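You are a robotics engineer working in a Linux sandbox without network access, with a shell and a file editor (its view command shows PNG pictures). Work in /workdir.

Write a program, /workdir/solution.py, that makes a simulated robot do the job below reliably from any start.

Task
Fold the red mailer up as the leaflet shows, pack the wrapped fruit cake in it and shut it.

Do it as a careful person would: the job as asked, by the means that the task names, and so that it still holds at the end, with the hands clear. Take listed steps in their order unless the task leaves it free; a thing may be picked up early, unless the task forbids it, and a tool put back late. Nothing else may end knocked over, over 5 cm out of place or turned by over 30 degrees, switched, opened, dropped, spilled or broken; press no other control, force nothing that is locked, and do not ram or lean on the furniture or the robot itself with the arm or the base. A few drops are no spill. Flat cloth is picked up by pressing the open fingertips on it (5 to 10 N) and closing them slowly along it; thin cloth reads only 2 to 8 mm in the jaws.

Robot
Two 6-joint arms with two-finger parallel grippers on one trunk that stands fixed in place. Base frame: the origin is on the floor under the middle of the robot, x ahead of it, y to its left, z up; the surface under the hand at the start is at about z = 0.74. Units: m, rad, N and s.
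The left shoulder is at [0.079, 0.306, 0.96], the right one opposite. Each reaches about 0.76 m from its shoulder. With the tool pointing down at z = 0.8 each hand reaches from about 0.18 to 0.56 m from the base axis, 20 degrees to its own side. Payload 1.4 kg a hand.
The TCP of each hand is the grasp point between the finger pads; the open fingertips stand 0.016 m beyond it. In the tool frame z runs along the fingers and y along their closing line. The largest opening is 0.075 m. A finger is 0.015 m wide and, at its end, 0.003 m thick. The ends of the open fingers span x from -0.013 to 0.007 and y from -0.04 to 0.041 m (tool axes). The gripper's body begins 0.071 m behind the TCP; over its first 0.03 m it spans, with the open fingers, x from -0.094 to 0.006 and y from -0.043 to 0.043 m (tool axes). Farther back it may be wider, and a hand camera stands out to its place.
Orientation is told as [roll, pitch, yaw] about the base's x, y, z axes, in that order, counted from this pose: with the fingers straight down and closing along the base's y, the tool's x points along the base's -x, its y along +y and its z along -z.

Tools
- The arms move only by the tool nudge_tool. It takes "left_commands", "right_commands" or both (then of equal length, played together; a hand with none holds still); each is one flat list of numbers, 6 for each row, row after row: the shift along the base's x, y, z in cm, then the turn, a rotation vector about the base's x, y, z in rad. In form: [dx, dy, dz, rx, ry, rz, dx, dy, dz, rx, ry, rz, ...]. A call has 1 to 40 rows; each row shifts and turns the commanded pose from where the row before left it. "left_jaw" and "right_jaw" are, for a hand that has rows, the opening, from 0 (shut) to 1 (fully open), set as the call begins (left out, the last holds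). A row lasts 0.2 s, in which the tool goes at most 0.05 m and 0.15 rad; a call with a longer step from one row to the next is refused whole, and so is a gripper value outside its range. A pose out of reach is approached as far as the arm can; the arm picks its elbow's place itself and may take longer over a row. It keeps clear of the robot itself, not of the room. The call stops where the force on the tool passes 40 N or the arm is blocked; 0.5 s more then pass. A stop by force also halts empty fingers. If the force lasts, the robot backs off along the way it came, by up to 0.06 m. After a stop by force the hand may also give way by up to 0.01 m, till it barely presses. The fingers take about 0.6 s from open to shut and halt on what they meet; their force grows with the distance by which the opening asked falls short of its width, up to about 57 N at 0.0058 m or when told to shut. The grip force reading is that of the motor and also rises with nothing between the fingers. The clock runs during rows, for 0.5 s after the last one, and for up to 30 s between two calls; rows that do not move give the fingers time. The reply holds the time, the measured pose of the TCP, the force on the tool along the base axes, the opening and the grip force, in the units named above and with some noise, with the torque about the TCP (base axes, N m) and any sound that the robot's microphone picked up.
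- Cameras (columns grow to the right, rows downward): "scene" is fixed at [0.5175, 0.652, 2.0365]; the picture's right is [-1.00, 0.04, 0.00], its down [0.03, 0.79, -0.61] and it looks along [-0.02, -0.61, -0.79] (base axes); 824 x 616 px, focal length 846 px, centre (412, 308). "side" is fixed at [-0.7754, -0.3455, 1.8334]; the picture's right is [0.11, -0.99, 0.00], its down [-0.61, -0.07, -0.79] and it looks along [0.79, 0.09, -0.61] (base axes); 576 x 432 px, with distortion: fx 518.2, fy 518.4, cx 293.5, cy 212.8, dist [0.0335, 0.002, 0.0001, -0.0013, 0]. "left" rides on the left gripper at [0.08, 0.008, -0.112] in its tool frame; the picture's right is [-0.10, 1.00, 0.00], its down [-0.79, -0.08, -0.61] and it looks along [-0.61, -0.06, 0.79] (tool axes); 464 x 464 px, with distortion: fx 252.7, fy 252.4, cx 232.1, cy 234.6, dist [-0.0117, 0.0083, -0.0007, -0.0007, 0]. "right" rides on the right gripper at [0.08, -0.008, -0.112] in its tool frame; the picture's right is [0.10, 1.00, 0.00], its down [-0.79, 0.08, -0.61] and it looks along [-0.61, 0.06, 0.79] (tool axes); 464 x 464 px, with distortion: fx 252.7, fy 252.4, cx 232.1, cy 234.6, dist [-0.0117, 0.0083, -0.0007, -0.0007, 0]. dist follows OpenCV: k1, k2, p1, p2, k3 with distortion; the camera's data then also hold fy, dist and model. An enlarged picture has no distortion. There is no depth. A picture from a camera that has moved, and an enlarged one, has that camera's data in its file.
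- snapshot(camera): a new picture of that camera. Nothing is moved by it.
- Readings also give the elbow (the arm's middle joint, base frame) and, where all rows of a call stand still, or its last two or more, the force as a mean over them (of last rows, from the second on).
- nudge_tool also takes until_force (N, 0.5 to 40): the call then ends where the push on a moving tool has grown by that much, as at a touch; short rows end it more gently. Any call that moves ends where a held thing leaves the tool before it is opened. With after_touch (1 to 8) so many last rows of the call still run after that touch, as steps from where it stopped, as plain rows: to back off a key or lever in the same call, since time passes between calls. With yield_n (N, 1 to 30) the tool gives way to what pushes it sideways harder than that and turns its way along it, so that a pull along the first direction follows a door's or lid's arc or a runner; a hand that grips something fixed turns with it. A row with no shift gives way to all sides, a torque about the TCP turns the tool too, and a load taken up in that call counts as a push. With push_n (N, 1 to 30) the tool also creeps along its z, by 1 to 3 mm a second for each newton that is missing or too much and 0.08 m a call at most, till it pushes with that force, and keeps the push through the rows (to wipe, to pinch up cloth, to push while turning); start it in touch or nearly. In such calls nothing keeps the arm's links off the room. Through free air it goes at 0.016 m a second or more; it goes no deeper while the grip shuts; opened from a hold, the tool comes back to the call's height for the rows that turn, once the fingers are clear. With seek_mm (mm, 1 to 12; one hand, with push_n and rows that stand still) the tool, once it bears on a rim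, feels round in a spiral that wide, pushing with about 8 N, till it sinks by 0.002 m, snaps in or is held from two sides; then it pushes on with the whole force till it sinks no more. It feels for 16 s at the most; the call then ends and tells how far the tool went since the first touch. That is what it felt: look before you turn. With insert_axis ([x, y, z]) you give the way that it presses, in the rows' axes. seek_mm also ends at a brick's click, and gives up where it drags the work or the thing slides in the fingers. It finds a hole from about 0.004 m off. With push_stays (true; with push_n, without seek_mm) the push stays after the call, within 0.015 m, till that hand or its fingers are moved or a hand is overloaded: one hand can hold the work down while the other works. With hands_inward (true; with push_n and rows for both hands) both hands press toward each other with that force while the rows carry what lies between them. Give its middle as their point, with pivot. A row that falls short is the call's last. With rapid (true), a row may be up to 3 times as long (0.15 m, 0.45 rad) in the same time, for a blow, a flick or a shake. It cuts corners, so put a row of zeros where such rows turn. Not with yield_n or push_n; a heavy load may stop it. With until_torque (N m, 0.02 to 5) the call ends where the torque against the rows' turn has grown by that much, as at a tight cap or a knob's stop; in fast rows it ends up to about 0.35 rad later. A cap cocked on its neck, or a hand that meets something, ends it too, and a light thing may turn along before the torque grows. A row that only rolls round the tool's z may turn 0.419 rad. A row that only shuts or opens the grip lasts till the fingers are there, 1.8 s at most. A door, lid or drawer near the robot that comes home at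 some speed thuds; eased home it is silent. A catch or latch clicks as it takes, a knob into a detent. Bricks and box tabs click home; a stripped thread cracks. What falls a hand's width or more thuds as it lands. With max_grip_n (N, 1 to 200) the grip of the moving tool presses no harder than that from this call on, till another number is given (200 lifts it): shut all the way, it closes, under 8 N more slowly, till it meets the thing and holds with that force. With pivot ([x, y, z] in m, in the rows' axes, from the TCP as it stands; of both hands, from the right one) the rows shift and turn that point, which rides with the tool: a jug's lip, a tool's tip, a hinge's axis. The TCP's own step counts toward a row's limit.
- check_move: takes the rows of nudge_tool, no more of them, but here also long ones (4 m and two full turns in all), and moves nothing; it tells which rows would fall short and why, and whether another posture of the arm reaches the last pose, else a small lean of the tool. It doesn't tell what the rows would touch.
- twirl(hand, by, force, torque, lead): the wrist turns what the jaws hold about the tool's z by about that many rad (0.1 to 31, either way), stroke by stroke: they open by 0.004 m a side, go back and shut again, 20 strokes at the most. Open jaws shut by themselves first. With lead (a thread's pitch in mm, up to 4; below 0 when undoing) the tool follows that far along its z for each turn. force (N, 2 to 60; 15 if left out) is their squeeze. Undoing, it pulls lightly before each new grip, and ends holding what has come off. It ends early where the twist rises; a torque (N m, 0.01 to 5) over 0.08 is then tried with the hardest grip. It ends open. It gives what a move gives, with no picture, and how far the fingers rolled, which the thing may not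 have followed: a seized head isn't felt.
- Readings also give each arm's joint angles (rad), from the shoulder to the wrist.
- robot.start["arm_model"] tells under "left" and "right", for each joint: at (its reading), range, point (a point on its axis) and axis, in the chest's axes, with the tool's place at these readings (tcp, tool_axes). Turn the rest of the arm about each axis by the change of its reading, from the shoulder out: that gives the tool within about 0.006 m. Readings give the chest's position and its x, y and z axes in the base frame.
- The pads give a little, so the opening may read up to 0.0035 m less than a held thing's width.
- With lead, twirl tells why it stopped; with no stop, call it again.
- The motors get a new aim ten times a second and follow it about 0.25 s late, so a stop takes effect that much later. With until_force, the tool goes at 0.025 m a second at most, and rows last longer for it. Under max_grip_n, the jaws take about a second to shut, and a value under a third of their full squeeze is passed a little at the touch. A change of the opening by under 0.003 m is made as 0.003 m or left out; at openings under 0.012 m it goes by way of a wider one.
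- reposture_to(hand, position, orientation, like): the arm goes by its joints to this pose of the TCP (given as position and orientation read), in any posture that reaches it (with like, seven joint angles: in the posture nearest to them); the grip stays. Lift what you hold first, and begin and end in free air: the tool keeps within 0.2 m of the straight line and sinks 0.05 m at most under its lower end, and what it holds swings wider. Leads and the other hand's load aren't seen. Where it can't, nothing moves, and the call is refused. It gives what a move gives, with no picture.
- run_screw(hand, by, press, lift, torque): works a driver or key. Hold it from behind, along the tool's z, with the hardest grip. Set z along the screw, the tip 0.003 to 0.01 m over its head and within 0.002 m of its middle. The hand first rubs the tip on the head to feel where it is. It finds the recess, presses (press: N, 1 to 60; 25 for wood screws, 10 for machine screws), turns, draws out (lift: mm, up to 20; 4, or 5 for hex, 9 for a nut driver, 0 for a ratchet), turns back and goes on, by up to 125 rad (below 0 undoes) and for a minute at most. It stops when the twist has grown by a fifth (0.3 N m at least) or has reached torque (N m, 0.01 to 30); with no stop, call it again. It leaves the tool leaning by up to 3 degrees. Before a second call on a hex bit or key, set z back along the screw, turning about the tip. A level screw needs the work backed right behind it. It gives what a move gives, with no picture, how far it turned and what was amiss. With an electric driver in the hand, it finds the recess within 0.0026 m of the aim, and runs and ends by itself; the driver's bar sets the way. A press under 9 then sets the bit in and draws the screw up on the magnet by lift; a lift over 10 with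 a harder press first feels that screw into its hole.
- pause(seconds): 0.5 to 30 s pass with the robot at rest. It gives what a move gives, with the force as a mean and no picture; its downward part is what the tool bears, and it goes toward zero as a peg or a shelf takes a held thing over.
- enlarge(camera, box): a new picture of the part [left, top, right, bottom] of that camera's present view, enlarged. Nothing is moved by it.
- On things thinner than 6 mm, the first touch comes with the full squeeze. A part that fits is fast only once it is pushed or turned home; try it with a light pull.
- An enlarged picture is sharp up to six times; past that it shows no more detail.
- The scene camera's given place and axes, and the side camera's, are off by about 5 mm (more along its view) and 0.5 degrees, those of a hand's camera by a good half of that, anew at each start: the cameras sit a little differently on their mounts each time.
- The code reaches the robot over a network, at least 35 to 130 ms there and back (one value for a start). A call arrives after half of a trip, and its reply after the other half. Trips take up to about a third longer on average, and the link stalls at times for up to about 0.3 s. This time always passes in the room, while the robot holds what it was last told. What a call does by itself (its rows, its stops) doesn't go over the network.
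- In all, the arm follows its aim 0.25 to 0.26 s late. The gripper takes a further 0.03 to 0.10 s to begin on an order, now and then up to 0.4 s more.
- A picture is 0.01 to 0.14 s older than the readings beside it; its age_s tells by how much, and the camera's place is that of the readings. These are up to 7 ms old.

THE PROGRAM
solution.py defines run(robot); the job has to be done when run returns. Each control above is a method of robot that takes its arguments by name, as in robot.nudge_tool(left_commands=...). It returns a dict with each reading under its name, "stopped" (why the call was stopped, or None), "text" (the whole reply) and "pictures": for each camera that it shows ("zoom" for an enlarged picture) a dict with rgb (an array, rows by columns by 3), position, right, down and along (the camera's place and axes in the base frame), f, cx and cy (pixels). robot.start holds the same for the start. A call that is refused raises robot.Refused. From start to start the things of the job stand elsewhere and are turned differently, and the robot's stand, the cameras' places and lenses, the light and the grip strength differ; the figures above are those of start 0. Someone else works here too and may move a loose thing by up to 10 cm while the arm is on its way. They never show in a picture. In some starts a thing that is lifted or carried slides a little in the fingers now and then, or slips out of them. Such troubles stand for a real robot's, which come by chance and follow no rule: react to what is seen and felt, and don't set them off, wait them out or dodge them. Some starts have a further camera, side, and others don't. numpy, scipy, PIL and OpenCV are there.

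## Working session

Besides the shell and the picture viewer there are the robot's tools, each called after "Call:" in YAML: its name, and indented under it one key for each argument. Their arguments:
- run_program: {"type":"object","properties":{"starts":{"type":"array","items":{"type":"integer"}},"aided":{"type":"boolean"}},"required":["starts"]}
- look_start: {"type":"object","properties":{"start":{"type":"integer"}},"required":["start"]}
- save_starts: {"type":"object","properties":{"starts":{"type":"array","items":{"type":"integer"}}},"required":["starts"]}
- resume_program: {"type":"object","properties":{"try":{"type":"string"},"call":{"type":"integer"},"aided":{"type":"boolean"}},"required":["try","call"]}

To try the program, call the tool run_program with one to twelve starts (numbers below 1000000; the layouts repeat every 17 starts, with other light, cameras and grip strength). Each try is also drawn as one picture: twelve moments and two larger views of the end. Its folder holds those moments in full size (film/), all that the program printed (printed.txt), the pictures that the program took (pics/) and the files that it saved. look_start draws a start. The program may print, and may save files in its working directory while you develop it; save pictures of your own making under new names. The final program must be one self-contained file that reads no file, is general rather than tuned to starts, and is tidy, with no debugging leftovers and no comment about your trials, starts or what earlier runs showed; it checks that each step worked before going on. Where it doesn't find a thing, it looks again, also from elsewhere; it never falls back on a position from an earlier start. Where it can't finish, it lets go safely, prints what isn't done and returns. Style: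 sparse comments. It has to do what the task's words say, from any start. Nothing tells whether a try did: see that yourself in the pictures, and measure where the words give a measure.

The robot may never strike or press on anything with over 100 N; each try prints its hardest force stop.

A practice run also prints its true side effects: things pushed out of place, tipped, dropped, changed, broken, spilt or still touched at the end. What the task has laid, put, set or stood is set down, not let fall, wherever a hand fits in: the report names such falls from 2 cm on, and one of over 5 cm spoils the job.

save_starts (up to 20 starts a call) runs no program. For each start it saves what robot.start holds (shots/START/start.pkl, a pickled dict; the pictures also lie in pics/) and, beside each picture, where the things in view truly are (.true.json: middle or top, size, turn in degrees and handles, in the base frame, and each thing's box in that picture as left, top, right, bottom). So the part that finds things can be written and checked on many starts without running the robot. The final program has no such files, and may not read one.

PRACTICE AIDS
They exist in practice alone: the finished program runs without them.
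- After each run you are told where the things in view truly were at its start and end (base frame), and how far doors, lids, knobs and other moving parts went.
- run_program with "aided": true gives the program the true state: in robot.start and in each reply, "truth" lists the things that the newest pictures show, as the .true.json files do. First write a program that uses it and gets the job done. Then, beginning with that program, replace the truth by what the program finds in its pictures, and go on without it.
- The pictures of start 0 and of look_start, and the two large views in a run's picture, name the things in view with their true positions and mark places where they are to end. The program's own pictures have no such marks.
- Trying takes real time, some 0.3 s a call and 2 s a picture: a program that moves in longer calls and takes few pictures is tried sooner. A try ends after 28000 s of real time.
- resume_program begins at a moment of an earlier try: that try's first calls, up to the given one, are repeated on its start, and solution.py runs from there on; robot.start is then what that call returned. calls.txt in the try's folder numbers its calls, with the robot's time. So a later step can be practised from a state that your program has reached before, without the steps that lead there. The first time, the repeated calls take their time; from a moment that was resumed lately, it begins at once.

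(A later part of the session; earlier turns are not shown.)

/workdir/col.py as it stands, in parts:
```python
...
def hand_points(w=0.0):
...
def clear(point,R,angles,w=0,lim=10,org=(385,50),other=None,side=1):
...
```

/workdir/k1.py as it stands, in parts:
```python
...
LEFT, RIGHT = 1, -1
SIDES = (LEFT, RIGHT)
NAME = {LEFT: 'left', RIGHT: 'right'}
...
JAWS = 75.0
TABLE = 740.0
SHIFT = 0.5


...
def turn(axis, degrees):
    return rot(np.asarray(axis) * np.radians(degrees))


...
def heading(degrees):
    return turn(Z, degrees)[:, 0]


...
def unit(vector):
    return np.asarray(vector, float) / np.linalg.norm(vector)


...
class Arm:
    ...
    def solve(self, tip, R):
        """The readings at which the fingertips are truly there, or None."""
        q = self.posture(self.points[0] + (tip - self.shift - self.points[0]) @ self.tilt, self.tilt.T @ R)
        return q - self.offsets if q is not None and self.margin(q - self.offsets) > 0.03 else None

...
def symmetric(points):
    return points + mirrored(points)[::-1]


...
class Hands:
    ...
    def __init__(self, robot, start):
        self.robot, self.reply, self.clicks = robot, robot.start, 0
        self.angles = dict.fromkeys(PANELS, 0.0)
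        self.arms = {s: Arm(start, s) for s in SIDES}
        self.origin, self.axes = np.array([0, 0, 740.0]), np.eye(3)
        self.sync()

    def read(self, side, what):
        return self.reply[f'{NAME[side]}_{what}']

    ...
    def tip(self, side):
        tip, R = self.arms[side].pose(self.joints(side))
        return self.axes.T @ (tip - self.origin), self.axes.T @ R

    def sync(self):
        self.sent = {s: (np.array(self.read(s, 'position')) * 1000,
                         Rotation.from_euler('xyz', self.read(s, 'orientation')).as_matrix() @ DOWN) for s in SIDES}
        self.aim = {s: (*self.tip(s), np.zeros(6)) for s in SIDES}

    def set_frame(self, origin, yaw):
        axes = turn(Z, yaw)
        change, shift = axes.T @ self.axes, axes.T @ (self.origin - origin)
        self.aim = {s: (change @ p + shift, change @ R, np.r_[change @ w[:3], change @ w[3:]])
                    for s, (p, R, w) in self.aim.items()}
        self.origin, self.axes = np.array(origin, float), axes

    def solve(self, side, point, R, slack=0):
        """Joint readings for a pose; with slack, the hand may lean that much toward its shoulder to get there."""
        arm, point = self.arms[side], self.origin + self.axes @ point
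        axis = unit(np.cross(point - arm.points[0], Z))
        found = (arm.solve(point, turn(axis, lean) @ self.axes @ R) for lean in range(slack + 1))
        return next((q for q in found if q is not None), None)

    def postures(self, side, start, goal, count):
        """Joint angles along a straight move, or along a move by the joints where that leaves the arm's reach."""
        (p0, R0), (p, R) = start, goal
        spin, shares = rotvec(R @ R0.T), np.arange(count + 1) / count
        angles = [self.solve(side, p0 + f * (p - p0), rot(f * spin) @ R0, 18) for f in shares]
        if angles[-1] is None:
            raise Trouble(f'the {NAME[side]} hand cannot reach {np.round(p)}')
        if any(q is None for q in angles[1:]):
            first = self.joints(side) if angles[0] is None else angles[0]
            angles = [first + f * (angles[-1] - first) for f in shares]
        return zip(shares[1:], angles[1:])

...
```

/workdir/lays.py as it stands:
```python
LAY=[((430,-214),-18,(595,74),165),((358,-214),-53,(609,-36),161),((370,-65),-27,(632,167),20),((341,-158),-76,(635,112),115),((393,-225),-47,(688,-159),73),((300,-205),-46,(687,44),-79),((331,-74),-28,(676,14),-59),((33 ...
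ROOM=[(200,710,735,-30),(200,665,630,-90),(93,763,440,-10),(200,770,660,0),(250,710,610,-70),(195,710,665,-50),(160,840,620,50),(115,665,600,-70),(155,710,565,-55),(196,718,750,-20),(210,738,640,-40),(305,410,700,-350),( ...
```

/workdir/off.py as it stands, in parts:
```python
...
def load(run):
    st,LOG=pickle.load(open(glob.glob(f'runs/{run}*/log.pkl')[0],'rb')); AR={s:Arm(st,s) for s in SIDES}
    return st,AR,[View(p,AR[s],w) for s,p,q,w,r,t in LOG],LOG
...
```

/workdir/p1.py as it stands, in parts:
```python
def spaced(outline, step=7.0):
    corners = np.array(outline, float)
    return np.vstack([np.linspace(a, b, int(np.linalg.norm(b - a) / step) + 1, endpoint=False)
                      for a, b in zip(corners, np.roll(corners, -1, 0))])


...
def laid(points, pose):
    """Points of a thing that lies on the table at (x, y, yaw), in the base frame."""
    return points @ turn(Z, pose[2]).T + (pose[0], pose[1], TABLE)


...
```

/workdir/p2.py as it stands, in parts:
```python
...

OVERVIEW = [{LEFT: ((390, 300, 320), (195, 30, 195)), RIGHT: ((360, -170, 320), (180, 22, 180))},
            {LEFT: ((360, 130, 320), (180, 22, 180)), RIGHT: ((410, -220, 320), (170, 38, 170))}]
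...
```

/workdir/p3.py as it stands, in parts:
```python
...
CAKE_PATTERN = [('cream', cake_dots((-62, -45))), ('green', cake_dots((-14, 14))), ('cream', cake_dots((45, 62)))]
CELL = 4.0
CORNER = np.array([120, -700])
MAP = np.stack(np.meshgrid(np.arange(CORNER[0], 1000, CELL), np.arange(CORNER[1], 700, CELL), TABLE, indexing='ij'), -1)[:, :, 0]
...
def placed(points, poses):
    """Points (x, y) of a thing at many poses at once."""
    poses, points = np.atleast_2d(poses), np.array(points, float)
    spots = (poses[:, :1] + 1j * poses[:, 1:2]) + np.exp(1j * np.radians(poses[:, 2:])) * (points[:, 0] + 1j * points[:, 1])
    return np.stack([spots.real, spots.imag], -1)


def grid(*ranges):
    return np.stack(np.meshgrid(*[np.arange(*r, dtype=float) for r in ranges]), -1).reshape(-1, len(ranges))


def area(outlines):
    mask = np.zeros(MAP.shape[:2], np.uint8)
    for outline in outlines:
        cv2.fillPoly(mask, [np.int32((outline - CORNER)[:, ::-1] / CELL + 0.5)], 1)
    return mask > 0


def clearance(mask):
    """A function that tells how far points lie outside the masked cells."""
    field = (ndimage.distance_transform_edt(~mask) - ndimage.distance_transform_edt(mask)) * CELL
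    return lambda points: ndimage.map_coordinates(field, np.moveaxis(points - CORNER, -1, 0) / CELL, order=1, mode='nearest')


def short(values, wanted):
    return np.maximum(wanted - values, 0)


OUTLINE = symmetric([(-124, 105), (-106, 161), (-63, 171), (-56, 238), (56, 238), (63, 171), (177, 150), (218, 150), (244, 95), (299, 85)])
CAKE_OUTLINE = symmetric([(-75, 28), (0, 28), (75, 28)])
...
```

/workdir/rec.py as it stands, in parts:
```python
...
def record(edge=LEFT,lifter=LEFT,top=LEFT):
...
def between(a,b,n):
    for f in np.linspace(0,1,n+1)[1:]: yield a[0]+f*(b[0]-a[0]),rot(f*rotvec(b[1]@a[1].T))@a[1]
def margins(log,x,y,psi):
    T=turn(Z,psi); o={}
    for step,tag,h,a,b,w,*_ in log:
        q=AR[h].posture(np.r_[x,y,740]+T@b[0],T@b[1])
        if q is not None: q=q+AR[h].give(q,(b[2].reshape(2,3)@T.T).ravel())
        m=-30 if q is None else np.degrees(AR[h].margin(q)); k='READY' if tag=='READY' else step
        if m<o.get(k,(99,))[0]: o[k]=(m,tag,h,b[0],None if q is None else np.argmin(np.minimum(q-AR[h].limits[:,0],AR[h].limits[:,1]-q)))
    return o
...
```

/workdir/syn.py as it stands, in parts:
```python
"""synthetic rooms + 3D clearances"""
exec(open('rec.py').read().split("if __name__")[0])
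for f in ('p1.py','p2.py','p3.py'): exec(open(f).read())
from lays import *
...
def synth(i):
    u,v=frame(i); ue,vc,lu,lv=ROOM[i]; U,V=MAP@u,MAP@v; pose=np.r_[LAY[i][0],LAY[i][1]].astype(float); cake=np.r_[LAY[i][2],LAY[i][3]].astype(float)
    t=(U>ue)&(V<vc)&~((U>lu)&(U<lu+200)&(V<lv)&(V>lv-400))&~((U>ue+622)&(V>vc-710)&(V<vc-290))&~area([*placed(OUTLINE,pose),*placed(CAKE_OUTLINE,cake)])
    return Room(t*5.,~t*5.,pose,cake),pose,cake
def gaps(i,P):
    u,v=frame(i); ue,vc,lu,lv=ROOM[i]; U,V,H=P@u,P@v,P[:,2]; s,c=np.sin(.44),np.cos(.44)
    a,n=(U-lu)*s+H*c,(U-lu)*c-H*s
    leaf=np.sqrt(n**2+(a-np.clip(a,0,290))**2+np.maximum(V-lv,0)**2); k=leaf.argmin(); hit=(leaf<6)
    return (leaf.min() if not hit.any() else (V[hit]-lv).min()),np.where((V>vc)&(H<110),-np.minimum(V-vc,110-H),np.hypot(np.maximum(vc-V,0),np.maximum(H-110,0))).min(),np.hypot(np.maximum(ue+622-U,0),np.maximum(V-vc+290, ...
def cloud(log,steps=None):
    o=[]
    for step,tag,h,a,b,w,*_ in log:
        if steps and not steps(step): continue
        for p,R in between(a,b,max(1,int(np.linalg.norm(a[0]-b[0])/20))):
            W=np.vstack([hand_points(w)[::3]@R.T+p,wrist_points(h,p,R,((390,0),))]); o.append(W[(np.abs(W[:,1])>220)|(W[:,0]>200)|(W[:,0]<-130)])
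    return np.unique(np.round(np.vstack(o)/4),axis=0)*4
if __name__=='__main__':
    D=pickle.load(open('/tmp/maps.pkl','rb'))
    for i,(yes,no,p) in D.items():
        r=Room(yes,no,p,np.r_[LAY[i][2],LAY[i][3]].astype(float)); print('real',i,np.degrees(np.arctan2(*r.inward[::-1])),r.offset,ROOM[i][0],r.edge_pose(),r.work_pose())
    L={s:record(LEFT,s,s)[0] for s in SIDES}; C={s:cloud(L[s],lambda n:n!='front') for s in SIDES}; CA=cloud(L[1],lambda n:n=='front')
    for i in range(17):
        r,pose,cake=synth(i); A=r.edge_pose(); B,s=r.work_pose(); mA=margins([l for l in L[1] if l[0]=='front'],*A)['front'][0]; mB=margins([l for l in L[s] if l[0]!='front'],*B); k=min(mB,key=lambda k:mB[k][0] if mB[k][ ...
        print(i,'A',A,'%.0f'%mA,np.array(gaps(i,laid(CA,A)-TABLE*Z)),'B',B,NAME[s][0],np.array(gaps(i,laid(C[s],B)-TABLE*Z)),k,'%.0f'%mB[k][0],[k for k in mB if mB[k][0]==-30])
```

```bash
cd /workdir && mkdir -p old/ctx8 && cp k1.py f1.py p1.py p2.py p3.py dev.py dev2.py old/ctx8/ && python3 - <<'EOF'
import re
s=open('k1.py').read()
s=s.replace("""        self.origin, self.axes = np.array([0, 0, 740.0]), np.eye(3)
        self.sync()
""","""        self.origin, self.axes = TABLE * Z, np.eye(3)
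        self.sync()
""")
s=s.replace("""for s in SIDES}
        self.aim = {s: (*self.tip(s), np.zeros(6)) for s in SIDES}

    def set_frame(self, origin, yaw):
        axes = turn(Z, yaw)
""","""for s in SIDES}
        self.aim_here()

    def aim_here(self):
        self.aim = {s: (*self.tip(s), np.zeros(6)) for s in SIDES}

    def set_frame(self, pose):
        origin, axes = np.r_[pose[:2], TABLE], turn(Z, pose[2])
""")
s=s.replace("self.origin, self.axes = np.array(origin, float), axes","self.origin, self.axes = origin, axes")
a=s.index("    def solve(self, side, point, R, slack=0):"); b=s.index("    def postures(")
s=s[:a]+'''    def solve(self, side, point, R, slack=0):
        """Joint readings for a pose, or None; the hand may turn by the slack to get there."""
        arm, point = self.arms[side], self.origin + self.axes @ point
        across = unit(np.cross(point - arm.points[0], Z))
        turns = ((0, Z), *((sign * angle, axis) for angle in range(2, slack + 1, 2)
                           for axis in (across, np.cross(across, Z), Z) for sign in (1, -1)))
        found = (arm.solve(point, turn(axis, angle) @ self.axes @ R) for angle, axis in turns)
        return next((q for q in found if q is not None), None)

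    def reaches(self, side, *path):
        """Whether the arm gets to all these poses, and a little beyond."""
        beyond = self.origin - self.arms[side].points[0]
        return all(self.solve(side, point + spare * unit(point + beyond @ self.axes), R) is not None
                   for point, R in path for spare in (0, 6))

'''+s[b:]
s=s.replace("TABLE = 740.0\n","TABLE = 740.0\nBASE = np.zeros(3)\n")
open('k1.py','w').write(s)

s=open('p2.py').read()
a=s.index("OVERVIEW = ")
open('p2.py','w').write(s[:a].rstrip()+"\n")

s=open('p3.py').read()
s=s[s.index("CELL = 4.0"):s.index("OUTLINE = symmetric([(-124")]
s="\n\n"+s+'''OUTLINE = spaced(symmetric([(-124, 105), (-106, 161), (-63, 171), (-56, 238), (56, 238), (63, 171), (177, 150), (218, 150),
                            (244, 95), (299, 85)]), 50)
CAKE_OUTLINE = symmetric([(-75, 28), (0, 28), (75, 28)])
ELBOW_ROOM = symmetric([(-150, 310), (-80, 365), (0, 385), (90, 385), (160, 350)])
LIFTER_ROOM = np.array([(150, 340), (250, 300), (300, 270), (320, 180)])
LOW_HANDS = symmetric([(-150, 200), (-50, 325), (20, 325), (40, 265), (160, 285), (165, 150)])
LOW_LIFTER = np.array([(195, 130), (195, 205), (280, 270), (312, 240), (312, 130), (280, 50)])
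PLACES = grid((350, 435, 3), (-150, 110, 3), (-28, 29, 2))


class Room:
    """The table's near edge, the things that stand about, and the best places to work between them."""

    def __init__(self, yes, no, pose, cake):
        known = clearance(area([*placed(OUTLINE, pose), *placed(CAKE_OUTLINE, cake)]))(MAP[..., :2])
        table = ndimage.binary_opening((yes > 0.5 * no) & (known > 6), iterations=2)
        other = (yes <= 0.5 * no) & (no > 0) & (known > 14)
        self.find_edge(table & (MAP[..., 0] > 180), other)
        self.clear = clearance(ndimage.binary_opening(other & (self.depth(MAP[..., :2]) > 10), iterations=3))
        self.lifter = min(SIDES, key=lambda side: self.lifting_cost(PLACES, side).min())
        self.costs = {'edge': self.edge_cost, 'lift': lambda poses: self.lifting_cost(poses, self.lifter), 'work': self.work_cost}
        self.goals = {stage: PLACES[cost(PLACES).argmin()] for stage, cost in self.costs.items()}

    def find_edge(self, table, other):
        """The line with most of the table's border on it and no table before it."""
        inside, border, found = MAP[table, :2], MAP[table & ndimage.binary_dilation(other), :2], []
        for angle in np.arange(-60, 60, 0.5):
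            along = np.sort(inside @ heading(angle)[:2])
            depths = border @ heading(angle)[:2]
            for offset in np.arange(along[0], along[len(along) // 100], 2):
                near = np.abs(depths - offset) < 4
                found.append((near.sum() - np.searchsorted(along, offset - 6) / 3, angle, depths[near].mean() - 2 if near.any() else offset))
        _, self.angle, self.offset = max(found)
        self.edge = LEFT if self.angle < 0 else RIGHT

    def depth(self, points):
        """How far points lie inside the table's edge."""
        return points @ heading(self.angle)[:2] - self.offset

    def crowding(self, points, poses, wanted=25):
        return (short(self.clear(placed(points, poses)), wanted) ** 2).sum(1) / 150

    def edge_cost(self, poses):
        """A corner of the front wall has to jut over the table's edge."""
        corner = placed([(-124, self.edge * 78)], poses)[:, 0]
        misses = ((self.depth(corner) + 29) / 5, (corner[:, 0] - 298) / 12, (poses[:, 2] - 0.42 * self.angle) / 5, poses[:, 1] / 150)
        return np.square(misses).sum(0) + self.crowding(OUTLINE, poses)

    def strain(self, poses):
        """How awkward it is for the arms to work there, or how badly the table bears the floor."""
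        x, y, yaw = poses.T
        jutting = short(self.depth(placed([(-61, self.edge * 108)], poses)[:, 0]), 0)
        return np.square([(x - 392) / 14, yaw / 4, short(-np.abs(y), -45) / 30, jutting / 5]).sum(0)

    def lifting_cost(self, poses, side):
        room = [*OUTLINE, *LIFTER_ROOM * (1, side), *LIFTER_ROOM[:2] * (1, self.edge), (0, -self.edge * 290)]
        return self.strain(poses) + self.crowding(room, poses) + short(side * poses[:, 1], -40) / 30 + (short(-poses[:, 0], -392) / 10) ** 2

    def work_cost(self, poses):
        return self.strain(poses) + self.crowding(ELBOW_ROOM, poses)

    def suits(self, stage, pose):
        now, best = self.costs[stage](np.array([pose, self.goals[stage]]))
        return now < best + 5

    def route(self, start, goal):
        """Poses from start to goal that keep the card away from the things around."""
        shares = np.linspace(0, 1, int(np.abs((goal - start) * (1, 1, 3)).max() / 25) + 2)[:, None]
        routes = [(start + shares * (goal - start) + np.sin(np.pi * shares) * (*bow, 0), bow) for bow in grid(*[(-60, 61, 15)] * 2)]
        return min(routes, key=lambda way: self.crowding(OUTLINE, way[0]).mean() + way[1] @ way[1] / 1000)[0]

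    def needed(self, pose, stages):
        """Clearance from the ground that the card and the hands will sweep."""
        stops = [pose] + [self.goals[stage] for stage in stages]
        swept = [outline for start, goal in zip(stops, stops[1:]) for outline in placed(OUTLINE, self.route(start, goal))]
        if 'lift' not in stages:
            return clearance(area([*placed(LOW_HANDS, np.array(stops))]))
        return clearance(area([*swept, *placed(LOW_LIFTER * (1, self.lifter), stops[-2]), *placed(LOW_HANDS, stops[-1])]))

    def parking(self, cake, needed, shoulders):
        """A pose for the cake out of the way, pointing at the shoulder of the hand that will pack it."""
        spots, found = grid((440, 720, 8), (-450, 500, 8)), []
        for side, shoulder in shoulders.items():
            reach = (spots - shoulder[:2]) @ (1, 1j)
            poses = np.c_[spots, np.degrees(np.angle(reach))]
            outlines = placed(CAKE_OUTLINE, poses)
            cost = (np.square([short(needed(outlines), 30), short(self.depth(outlines), 40)]).sum((0, 2)) / 50
                    + self.crowding(CAKE_OUTLINE + symmetric([(-120, 50), (0, 70)]), poses, 40) + (short(-np.abs(reach), -550) / 25) ** 2
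                    + short(side * (spots[:, 1] - self.goals['work'][1]), 150) + np.linalg.norm(spots - cake[:2], axis=1) / 200)
            found.append((cost.min(), side, poses[cost.argmin()]))
        return min(found)[1:]
'''
open('p3.py','w').write(s)
s=open('syn.py').read()
s=s[:s.index("\nif __name__")]+'''
if __name__=='__main__':
    import time
    D=pickle.load(open('/tmp/maps.pkl','rb'))
    for i,(yes,no,p) in D.items():
        t=time.time(); r=Room(yes,no,p,np.r_[LAY[i][2],LAY[i][3]].astype(float)); print('real',i,r.angle,'%.0f'%r.offset,ROOM[i][0],*r.goals.values(),r.lifter,'%.1fs'%(time.time()-t))
    L={s:record(LEFT,s,s)[0] for s in SIDES}; ST_={'edge':('front',),'lift':('lift','back')}; ST_['work']=tuple({l[0] for l in L[1]}-{'front','lift','back'})
    C={(k,s):cloud(L[s],lambda n:n in ST_[k]) for k in ST_ for s in SIDES}
    for i in range(17):
        r,pose,cake=synth(i); o=[]
        for k,g in r.goals.items():
            s=r.lifter if k=='lift' else 1 if g[1]>0 else -1; m=margins([l for l in L[s] if l[0] in ST_[k]],*g)
            o+=[g,np.array(gaps(i,laid(C[k,s],g)-TABLE*Z)).clip(None,99),'m%.0f |'%min(v[0] for v in m.values())]
        need=r.needed(pose,list(r.goals)); side,spot=r.parking(cake,need,{s:AR[s].points[0] for s in SIDES}); P=placed(CAKE_OUTLINE,spot)
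        print(i,NAME[r.lifter][0],*o,'cake %.0f'%need(placed(CAKE_OUTLINE,cake)).min(),NAME[side][0],spot,'%.0f %.0f'%(need(P).min(),r.clear(P).min()),'route %.0f'%r.clear(placed(OUTLINE,r.route(pose,r.goals['edge'])[1:])).min())
'''
open('syn.py','w').write(s)
EOF
python3 syn.py | sed 's/\. / /g; s/\.\]/]/g; s/  */ /g'
```

```text
real 2 -46.5 99 93 [386 69 -20] [392 -39 0] [392 51 0] 1 0.8s
real 5 -42.5 202 195 [392 -42 -18] [392 -45 0] [392 -45 0] -1 0.7s
real 13 -41.0 117 88 [392 96 -18] [392 51 0] [392 48 0] 1 0.7s
real 10 -46.5 204 210 [389 -72 -20] [395 -72 0] [398 -69 0] -1 0.7s
real 14 -45.0 140 145 [389 27 -20] [392 24 0] [431 69 2] 1 0.7s
0 r [392 -54 -18] [99 99 99 24] m9 | [392 -57 0] [99 77 80 99] m18 | [395 -54 0] [99 99 99 64] m10 | cake -59 l [656 206 -9] 22 37 route 83
1 r [392 -54 -18] [99 99 99 24] m9 | [392 -57 0] [99 37 80 99] m18 | [395 -54 0] [99 71 99 64] m10 | cake -140 l [664 142 -15] 24 36 route 60
2 l [386 93 -20] [99 99 99 22] m1 | [392 -39 0] [65 99 99 99] m19 | [395 57 2] [52 94 98 61] m10 | cake -95 r [ 528 -338 -5] 23 28 route 42
3 r [392 -54 -18] [99 99 99 24] m9 | [392 -57 0] [99 99 80 99] m18 | [395 -54 0] [79 99 99 64] m10 | cake -12 l [664 222 -7] 30 78 route 52
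4 r [ 392 -126 -18] [99 99 99 24] m6 | [ 398 -120 0] [99 99 81 99] m-30 | [ 416 -102 0] [47 99 99 84] m-30 | cake -62 l [680 166 -12] 25 50 route 74
5 r [392 -45 -18] [99 99 99 24] m9 | [392 -51 0] [99 73 79 99] m18 | [392 -51 0] [99 99 99 61] m11 | cake -28 l [656 206 -9] 26 37 route 76
6 l [389 0 -20] [99 99 99 25] m6 | [392 -39 0] [99 99 99 99] m19 | [395 0 0] [71 99 99 64] m19 | cake -87 r [ 568 -346 -5] 28 44 route 130
7 r [392 66 -18] [99 99 99 24] m4 | [392 -45 0] [99 30 4 99] m19 | [392 -45 0] [91 67 55 61] m12 | cake -169 r [ 472 -450 -20] 4 7 route 83
8 l [392 9 -18] [99 99 99 24] m8 | [392 -39 0] [99 58 99 99] m19 | [392 -45 0] [60 99 95 61] m12 | cake -86 l [640 262 -4] 11 5 route 67
9 r [392 -51 -18] [99 99 99 24] m9 | [392 -54 0] [99 83 78 99] m18 | [395 -51 0] [99 99 99 64] m11 | cake -21 l [656 214 -8] 22 36 route 110
10 r [392 -69 -18] [99 99 99 24] m9 | [395 -69 0] [99 99 80 99] m16 | [398 -66 0] [79 99 99 67] m6 | cake 17 r [ 576 -418 -13] 30 53 route 149
11 l [404 0 0] [99 99 99 6] m20 | [392 -39 0] [99 99 99 99] m19 | [392 -45 0] [99 91 99 61] m12 | cake -62 l [600 294 -1] 31 89 route 48
12 l [392 57 -18] [99 99 99 24] m5 | [392 -9 0] [47 99 99 99] m21 | [404 72 -2] [20 99 99 70] m2 | cake -38 r [ 616 -282 2] 29 37 route 94
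13 l [386 96 -20] [99 99 99 22] m1 | [392 -39 0] [99 99 99 99] m19 | [392 18 0] [76 99 72 61] m16 | cake -29 l [640 358 6] 25 30 route 52
14 l [392 21 -18] [99 99 99 24] m7 | [392 12 0] [66 99 99 99] m21 | [425 66 -6] [ 9 99 99 76] m-5 | cake -43 r [ 640 -290 1] 29 40 route 76
15 l [386 96 -20] [99 99 99 22] m1 | [392 -39 0] [85 99 99 99] m19 | [392 36 0] [53 99 87 61] m14 | cake -39 l [656 302 0] 29 61 route 51
16 l [386 81 -20] [99 99 99 22] m2 | [392 -39 0] [99 72 99 99] m19 | [392 -6 0] [57 98 67 61] m18 | cake -160 r [ 512 -394 -12] 17 6 route 105
```

```bash
cd /workdir && cat > t22.py <<'EOF'
exec(open('syn.py').read().split('\nif __name__')[0])
log=record()[0]
for steps in (('earsA','earsB','square','creaseA','rollA','creaseB','rollB'),('front','lift','back')):
    T={}
    for step,tag,h,a,b,w,*_ in log:
        if step not in steps or h<0: continue
        for p,R in between(a,b,max(1,int(np.linalg.norm(a[0]-b[0])/8))):
            W=hand_points(w)@R.T+p
            for x,y,z in W[(W[:,2]<70)&(W[:,0]>70)&(W[:,1]>100)]: k=(int(x//20),int(y//20)); T[k]=min(T.get(k,(99,)),(z,tag))
    print('   y',*['%3d'%(20*j) for j in range(5,17)])
    for i in range(16,3,-1):
        if any((i,j) in T for j in range(5,17)): print('%4d'%(20*i),*['%3d'%T[i,j][0] if (i,j) in T else '   ' for j in range(5,17)],{T[i,j][1] for j in range(5,17) if (i,j) in T and T[i,j][0]<45})
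EOF
python3 t22.py
```

```text
   y 100 120 140 160 180 200 220 240 260 280 300 320
 160                          61                     set()
 140                      57  41  35  39  49         {'at ear'}
 120              59  50  39  40  35  39  55         {'at ear', 'ear'}
 100          29  31  36  39  37  35  42  55         {'at ear', 'ear'}
  80      27  24  31  36  39  36  36  42             {'at ear', 'ear'}Traceback (most recent call last):
  File "/workdir/t22.py", line 9, in <module>
    for x,y,z in W[(W[:,2]<70)&(W[:,0]>70)&(W[:,1]>100)]: k=(int(x//20),int(y//20)); T[k]=min(T.get(k,(99,)),(z,tag))
                                                                                          ~~~^^^^^^^^^^^^^^^^^^^^^^^^
TypeError: '<' not supported between instances of 'str' and 'NoneType'
```

```bash
cd /workdir && python3 - <<'EOF'
s=open('p3.py').read()
s=s.replace("LOW_HANDS = symmetric([(-150, 200), (-50, 325), (20, 325), (40, 265), (160, 285), (165, 150)])","LOW_HANDS = spaced(symmetric([(-150, 200), (-50, 325), (20, 325), (40, 265), (160, 280), (160, 200), (120, 140)]), 50)")
s=s.replace("""        self.lifter = min(SIDES, key=lambda side: self.lifting_cost(PLACES, side).min())
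        self.costs = {'edge': self.edge_cost, 'lift': lambda poses: self.lifting_cost(poses, self.lifter), 'work': self.work_cost}
        self.goals = {stage: PLACES[cost(PLACES).argmin()] for stage, cost in self.costs.items()}
""","""        self.home = PLACES[self.work_cost(PLACES).argmin()]
        self.lifter = min(SIDES, key=lambda side: self.lifting_cost(PLACES, side).min() + side * np.tanh((cake[1] - self.home[1]) / 80))
        self.costs = {'edge': self.edge_cost, 'lift': lambda poses: self.lifting_cost(poses, self.lifter), 'work': self.work_cost}
        self.goals = {stage: PLACES[cost(PLACES).argmin()] for stage, cost in self.costs.items()}
""")
s=s.replace("short(-np.abs(y), -45) / 30, jutting / 5]","short(-np.abs(y), -45) / 30, y / 100, jutting / 5]")
s=s.replace("""        return self.strain(poses) + self.crowding(room, poses) + short(side * poses[:, 1], -40) / 30 + (short(-poses[:, 0], -392) / 10) ** 2
""","""        misses = short(side * poses[:, 1], -40) / 40, short(-poses[:, 0], -392) / 10, (poses[:, 1] - self.home[1]) / 50
        return self.strain(poses) + self.crowding(room, poses) + np.square(misses).sum(0)
""")
a=s.index("    def needed(")
s=s[:a]+'''    def needed(self, pose, stages):
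        """Clearance from the ground that card and hands sweep on their way through these stages."""
        swept = []
        for stage, goal in stages.items():
            swept += [*placed(LOW_HANDS if stage == 'work' else OUTLINE, self.route(pose, goal))]
            swept += [*placed(LOW_LIFTER * (1, self.lifter), goal)] * (stage == 'lift')
            pose = goal
        return clearance(area(swept))

    def parking(self, cake, needed, shoulders):
        """The hand that is to pack the cake, and a pose for it out of the way that points at its shoulder."""
        spots, later, found = grid((440, 720, 8), (-450, 500, 8)), self.needed(self.home, {'work': self.home}), []
        for side, shoulder in shoulders.items():
            reach = (spots - shoulder[:2]) @ (1, 1j)
            poses = np.c_[spots, np.degrees(np.angle(reach))]
            outlines = placed(CAKE_OUTLINE, poses)
            now, then, edge = ((short(room(outlines), 35) ** 2).sum(1) / 100 for room in (needed, later, self.depth))
            cost = (now + np.minimum(then, 4) + edge + self.crowding(CAKE_OUTLINE + symmetric([(-150, 40), (0, 70)]), poses, 40)
                    + self.crowding([(20, side * 350), (150, side * 350)], self.home) + (short(-np.abs(reach), -560) / 30) ** 2
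                    + short(side * (spots[:, 1] - self.home[1]), 60) + np.linalg.norm(spots - cake[:2], axis=1) / 100)
            found.append((cost.min(), side, poses[cost.argmin()]))
        return min(found)[1:]
'''
open('p3.py','w').write(s)
s=open('syn.py').read()
s=s.replace("r.needed(pose,list(r.goals));","r.needed(pose,{k:r.goals[k] for k in ('edge','lift')}); lat=r.needed(r.goals['lift'],{'work':r.home}); sh={s:AR[s].points[0] for s in SIDES};")
s=s.replace("'%.0f %.0f'%(need(P).min(),r.clear(P).min())","'%.0f %.0f %.0f'%(need(P).min(),lat(P).min(),r.clear(P).min()),r.parking(spot,lat,sh) if lat(P).min()<10 else ''")
s=s.replace("for i,(yes,no,p) in D.items():","for i,(yes,no,p) in {}.items():").replace(",'m%.0f |'%min(v[0] for v in m.values())",",'|'")
open('syn.py','w').write(s)
EOF
python3 syn.py | sed 's/\. / /g; s/\.\]/]/g; s/  */ /g; s/\[99 99 99 2.\]//'
```

```text
0 r [392 -54 -18]  | [392 -57 0] [99 77 80 99] | [395 -54 0] [99 99 99 64] | cake -45 l [664 198 -10] 71 29 37 route 83
1 r [392 -54 -18]  | [392 -57 0] [99 37 80 99] | [395 -54 0] [99 71 99 64] | cake -137 l [656 134 -16] 35 27 48 route 60
2 r [386 93 -20]  | [392 42 0] [99 61 43 99] | [395 54 2] [49 96 95 61] | cake -80 l [648 254 -4] 34 23 56 route 42
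3 r [392 -54 -18]  | [392 -57 0] [99 99 80 99] | [395 -54 0] [79 99 99 64] | cake -8 l [664 222 -7] 82 30 78 route 52
4 r [ 392 -126 -18]  | [ 398 -117 -2] [94 99 86 99] | [ 416 -102 0] [47 99 99 84] | cake -57 l [624 110 -19] 34 -34 135 (-1, array([ 648., -202., 9])) route 74
5 r [392 -45 -18]  | [392 -51 0] [99 73 79 99] | [395 -48 0] [99 99 99 64] | cake -28 l [664 198 -10] 68 29 37 route 76
6 r [389 0 -20]  | [392 -3 0] [99 99 78 99] | [395 0 0] [71 99 99 64] | cake -47 r [ 584 -346 -5] 34 34 50 route 130
7 r [392 66 -18]  | [389 -27 0] [99 24 19 99] | [392 0 0] [99 37 86 61] | cake -169 r [ 472 -450 -20] 4 46 7 route 83
8 r [392 9 -18]  | [392 0 0] [99 41 76 99] | [392 0 0] [99 79 99 61] | cake -96 l [656 198 -10] 31 30 43 route 67
9 r [392 -51 -18]  | [392 -54 0] [99 83 78 99] | [395 -51 0] [99 99 99 64] | cake -13 l [664 206 -9] 72 30 36 route 110
10 r [392 -69 -18]  | [395 -69 0] [99 99 80 99] | [398 -66 0] [79 99 99 67] | cake 21 l [664 206 -9] 82 26 56 route 149
11 r [404 0 0] [99 99 99 6] | [392 0 0] [97 99 99 99] | [392 0 0] [99 51 99 61] | cake 5 l [656 278 -2] 99 28 103 route 48
12 l [392 57 -18]  | [392 48 0] [95 99 99 99] | [404 72 -2] [20 99 99 70] | cake -30 r [ 616 -282 2] 29 24 37 route 94
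13 r [386 96 -20]  | [392 15 0] [99 99 19 99] | [392 18 0] [76 99 72 61] | cake -29 l [632 366 7] 50 31 30 route 52
14 r [392 21 -18]  | [392 18 0] [29 99 78 99] | [425 66 -6] [ 9 99 99 76] | cake 66 l [632 246 -5] 35 -49 172 (1, array([664., 134., -15])) route 76
15 r [386 96 -20]  | [392 27 0] [97 99 30 99] | [392 33 0] [50 99 85 61] | cake -20 l [656 302 0] 44 29 61 route 51
16 r [386 81 -20]  | [392 0 0] [99 54 21 99] | [392 0 0] [63 94 71 61] | cake -182 l [656 230 -7] 29 26 32 route 105
```

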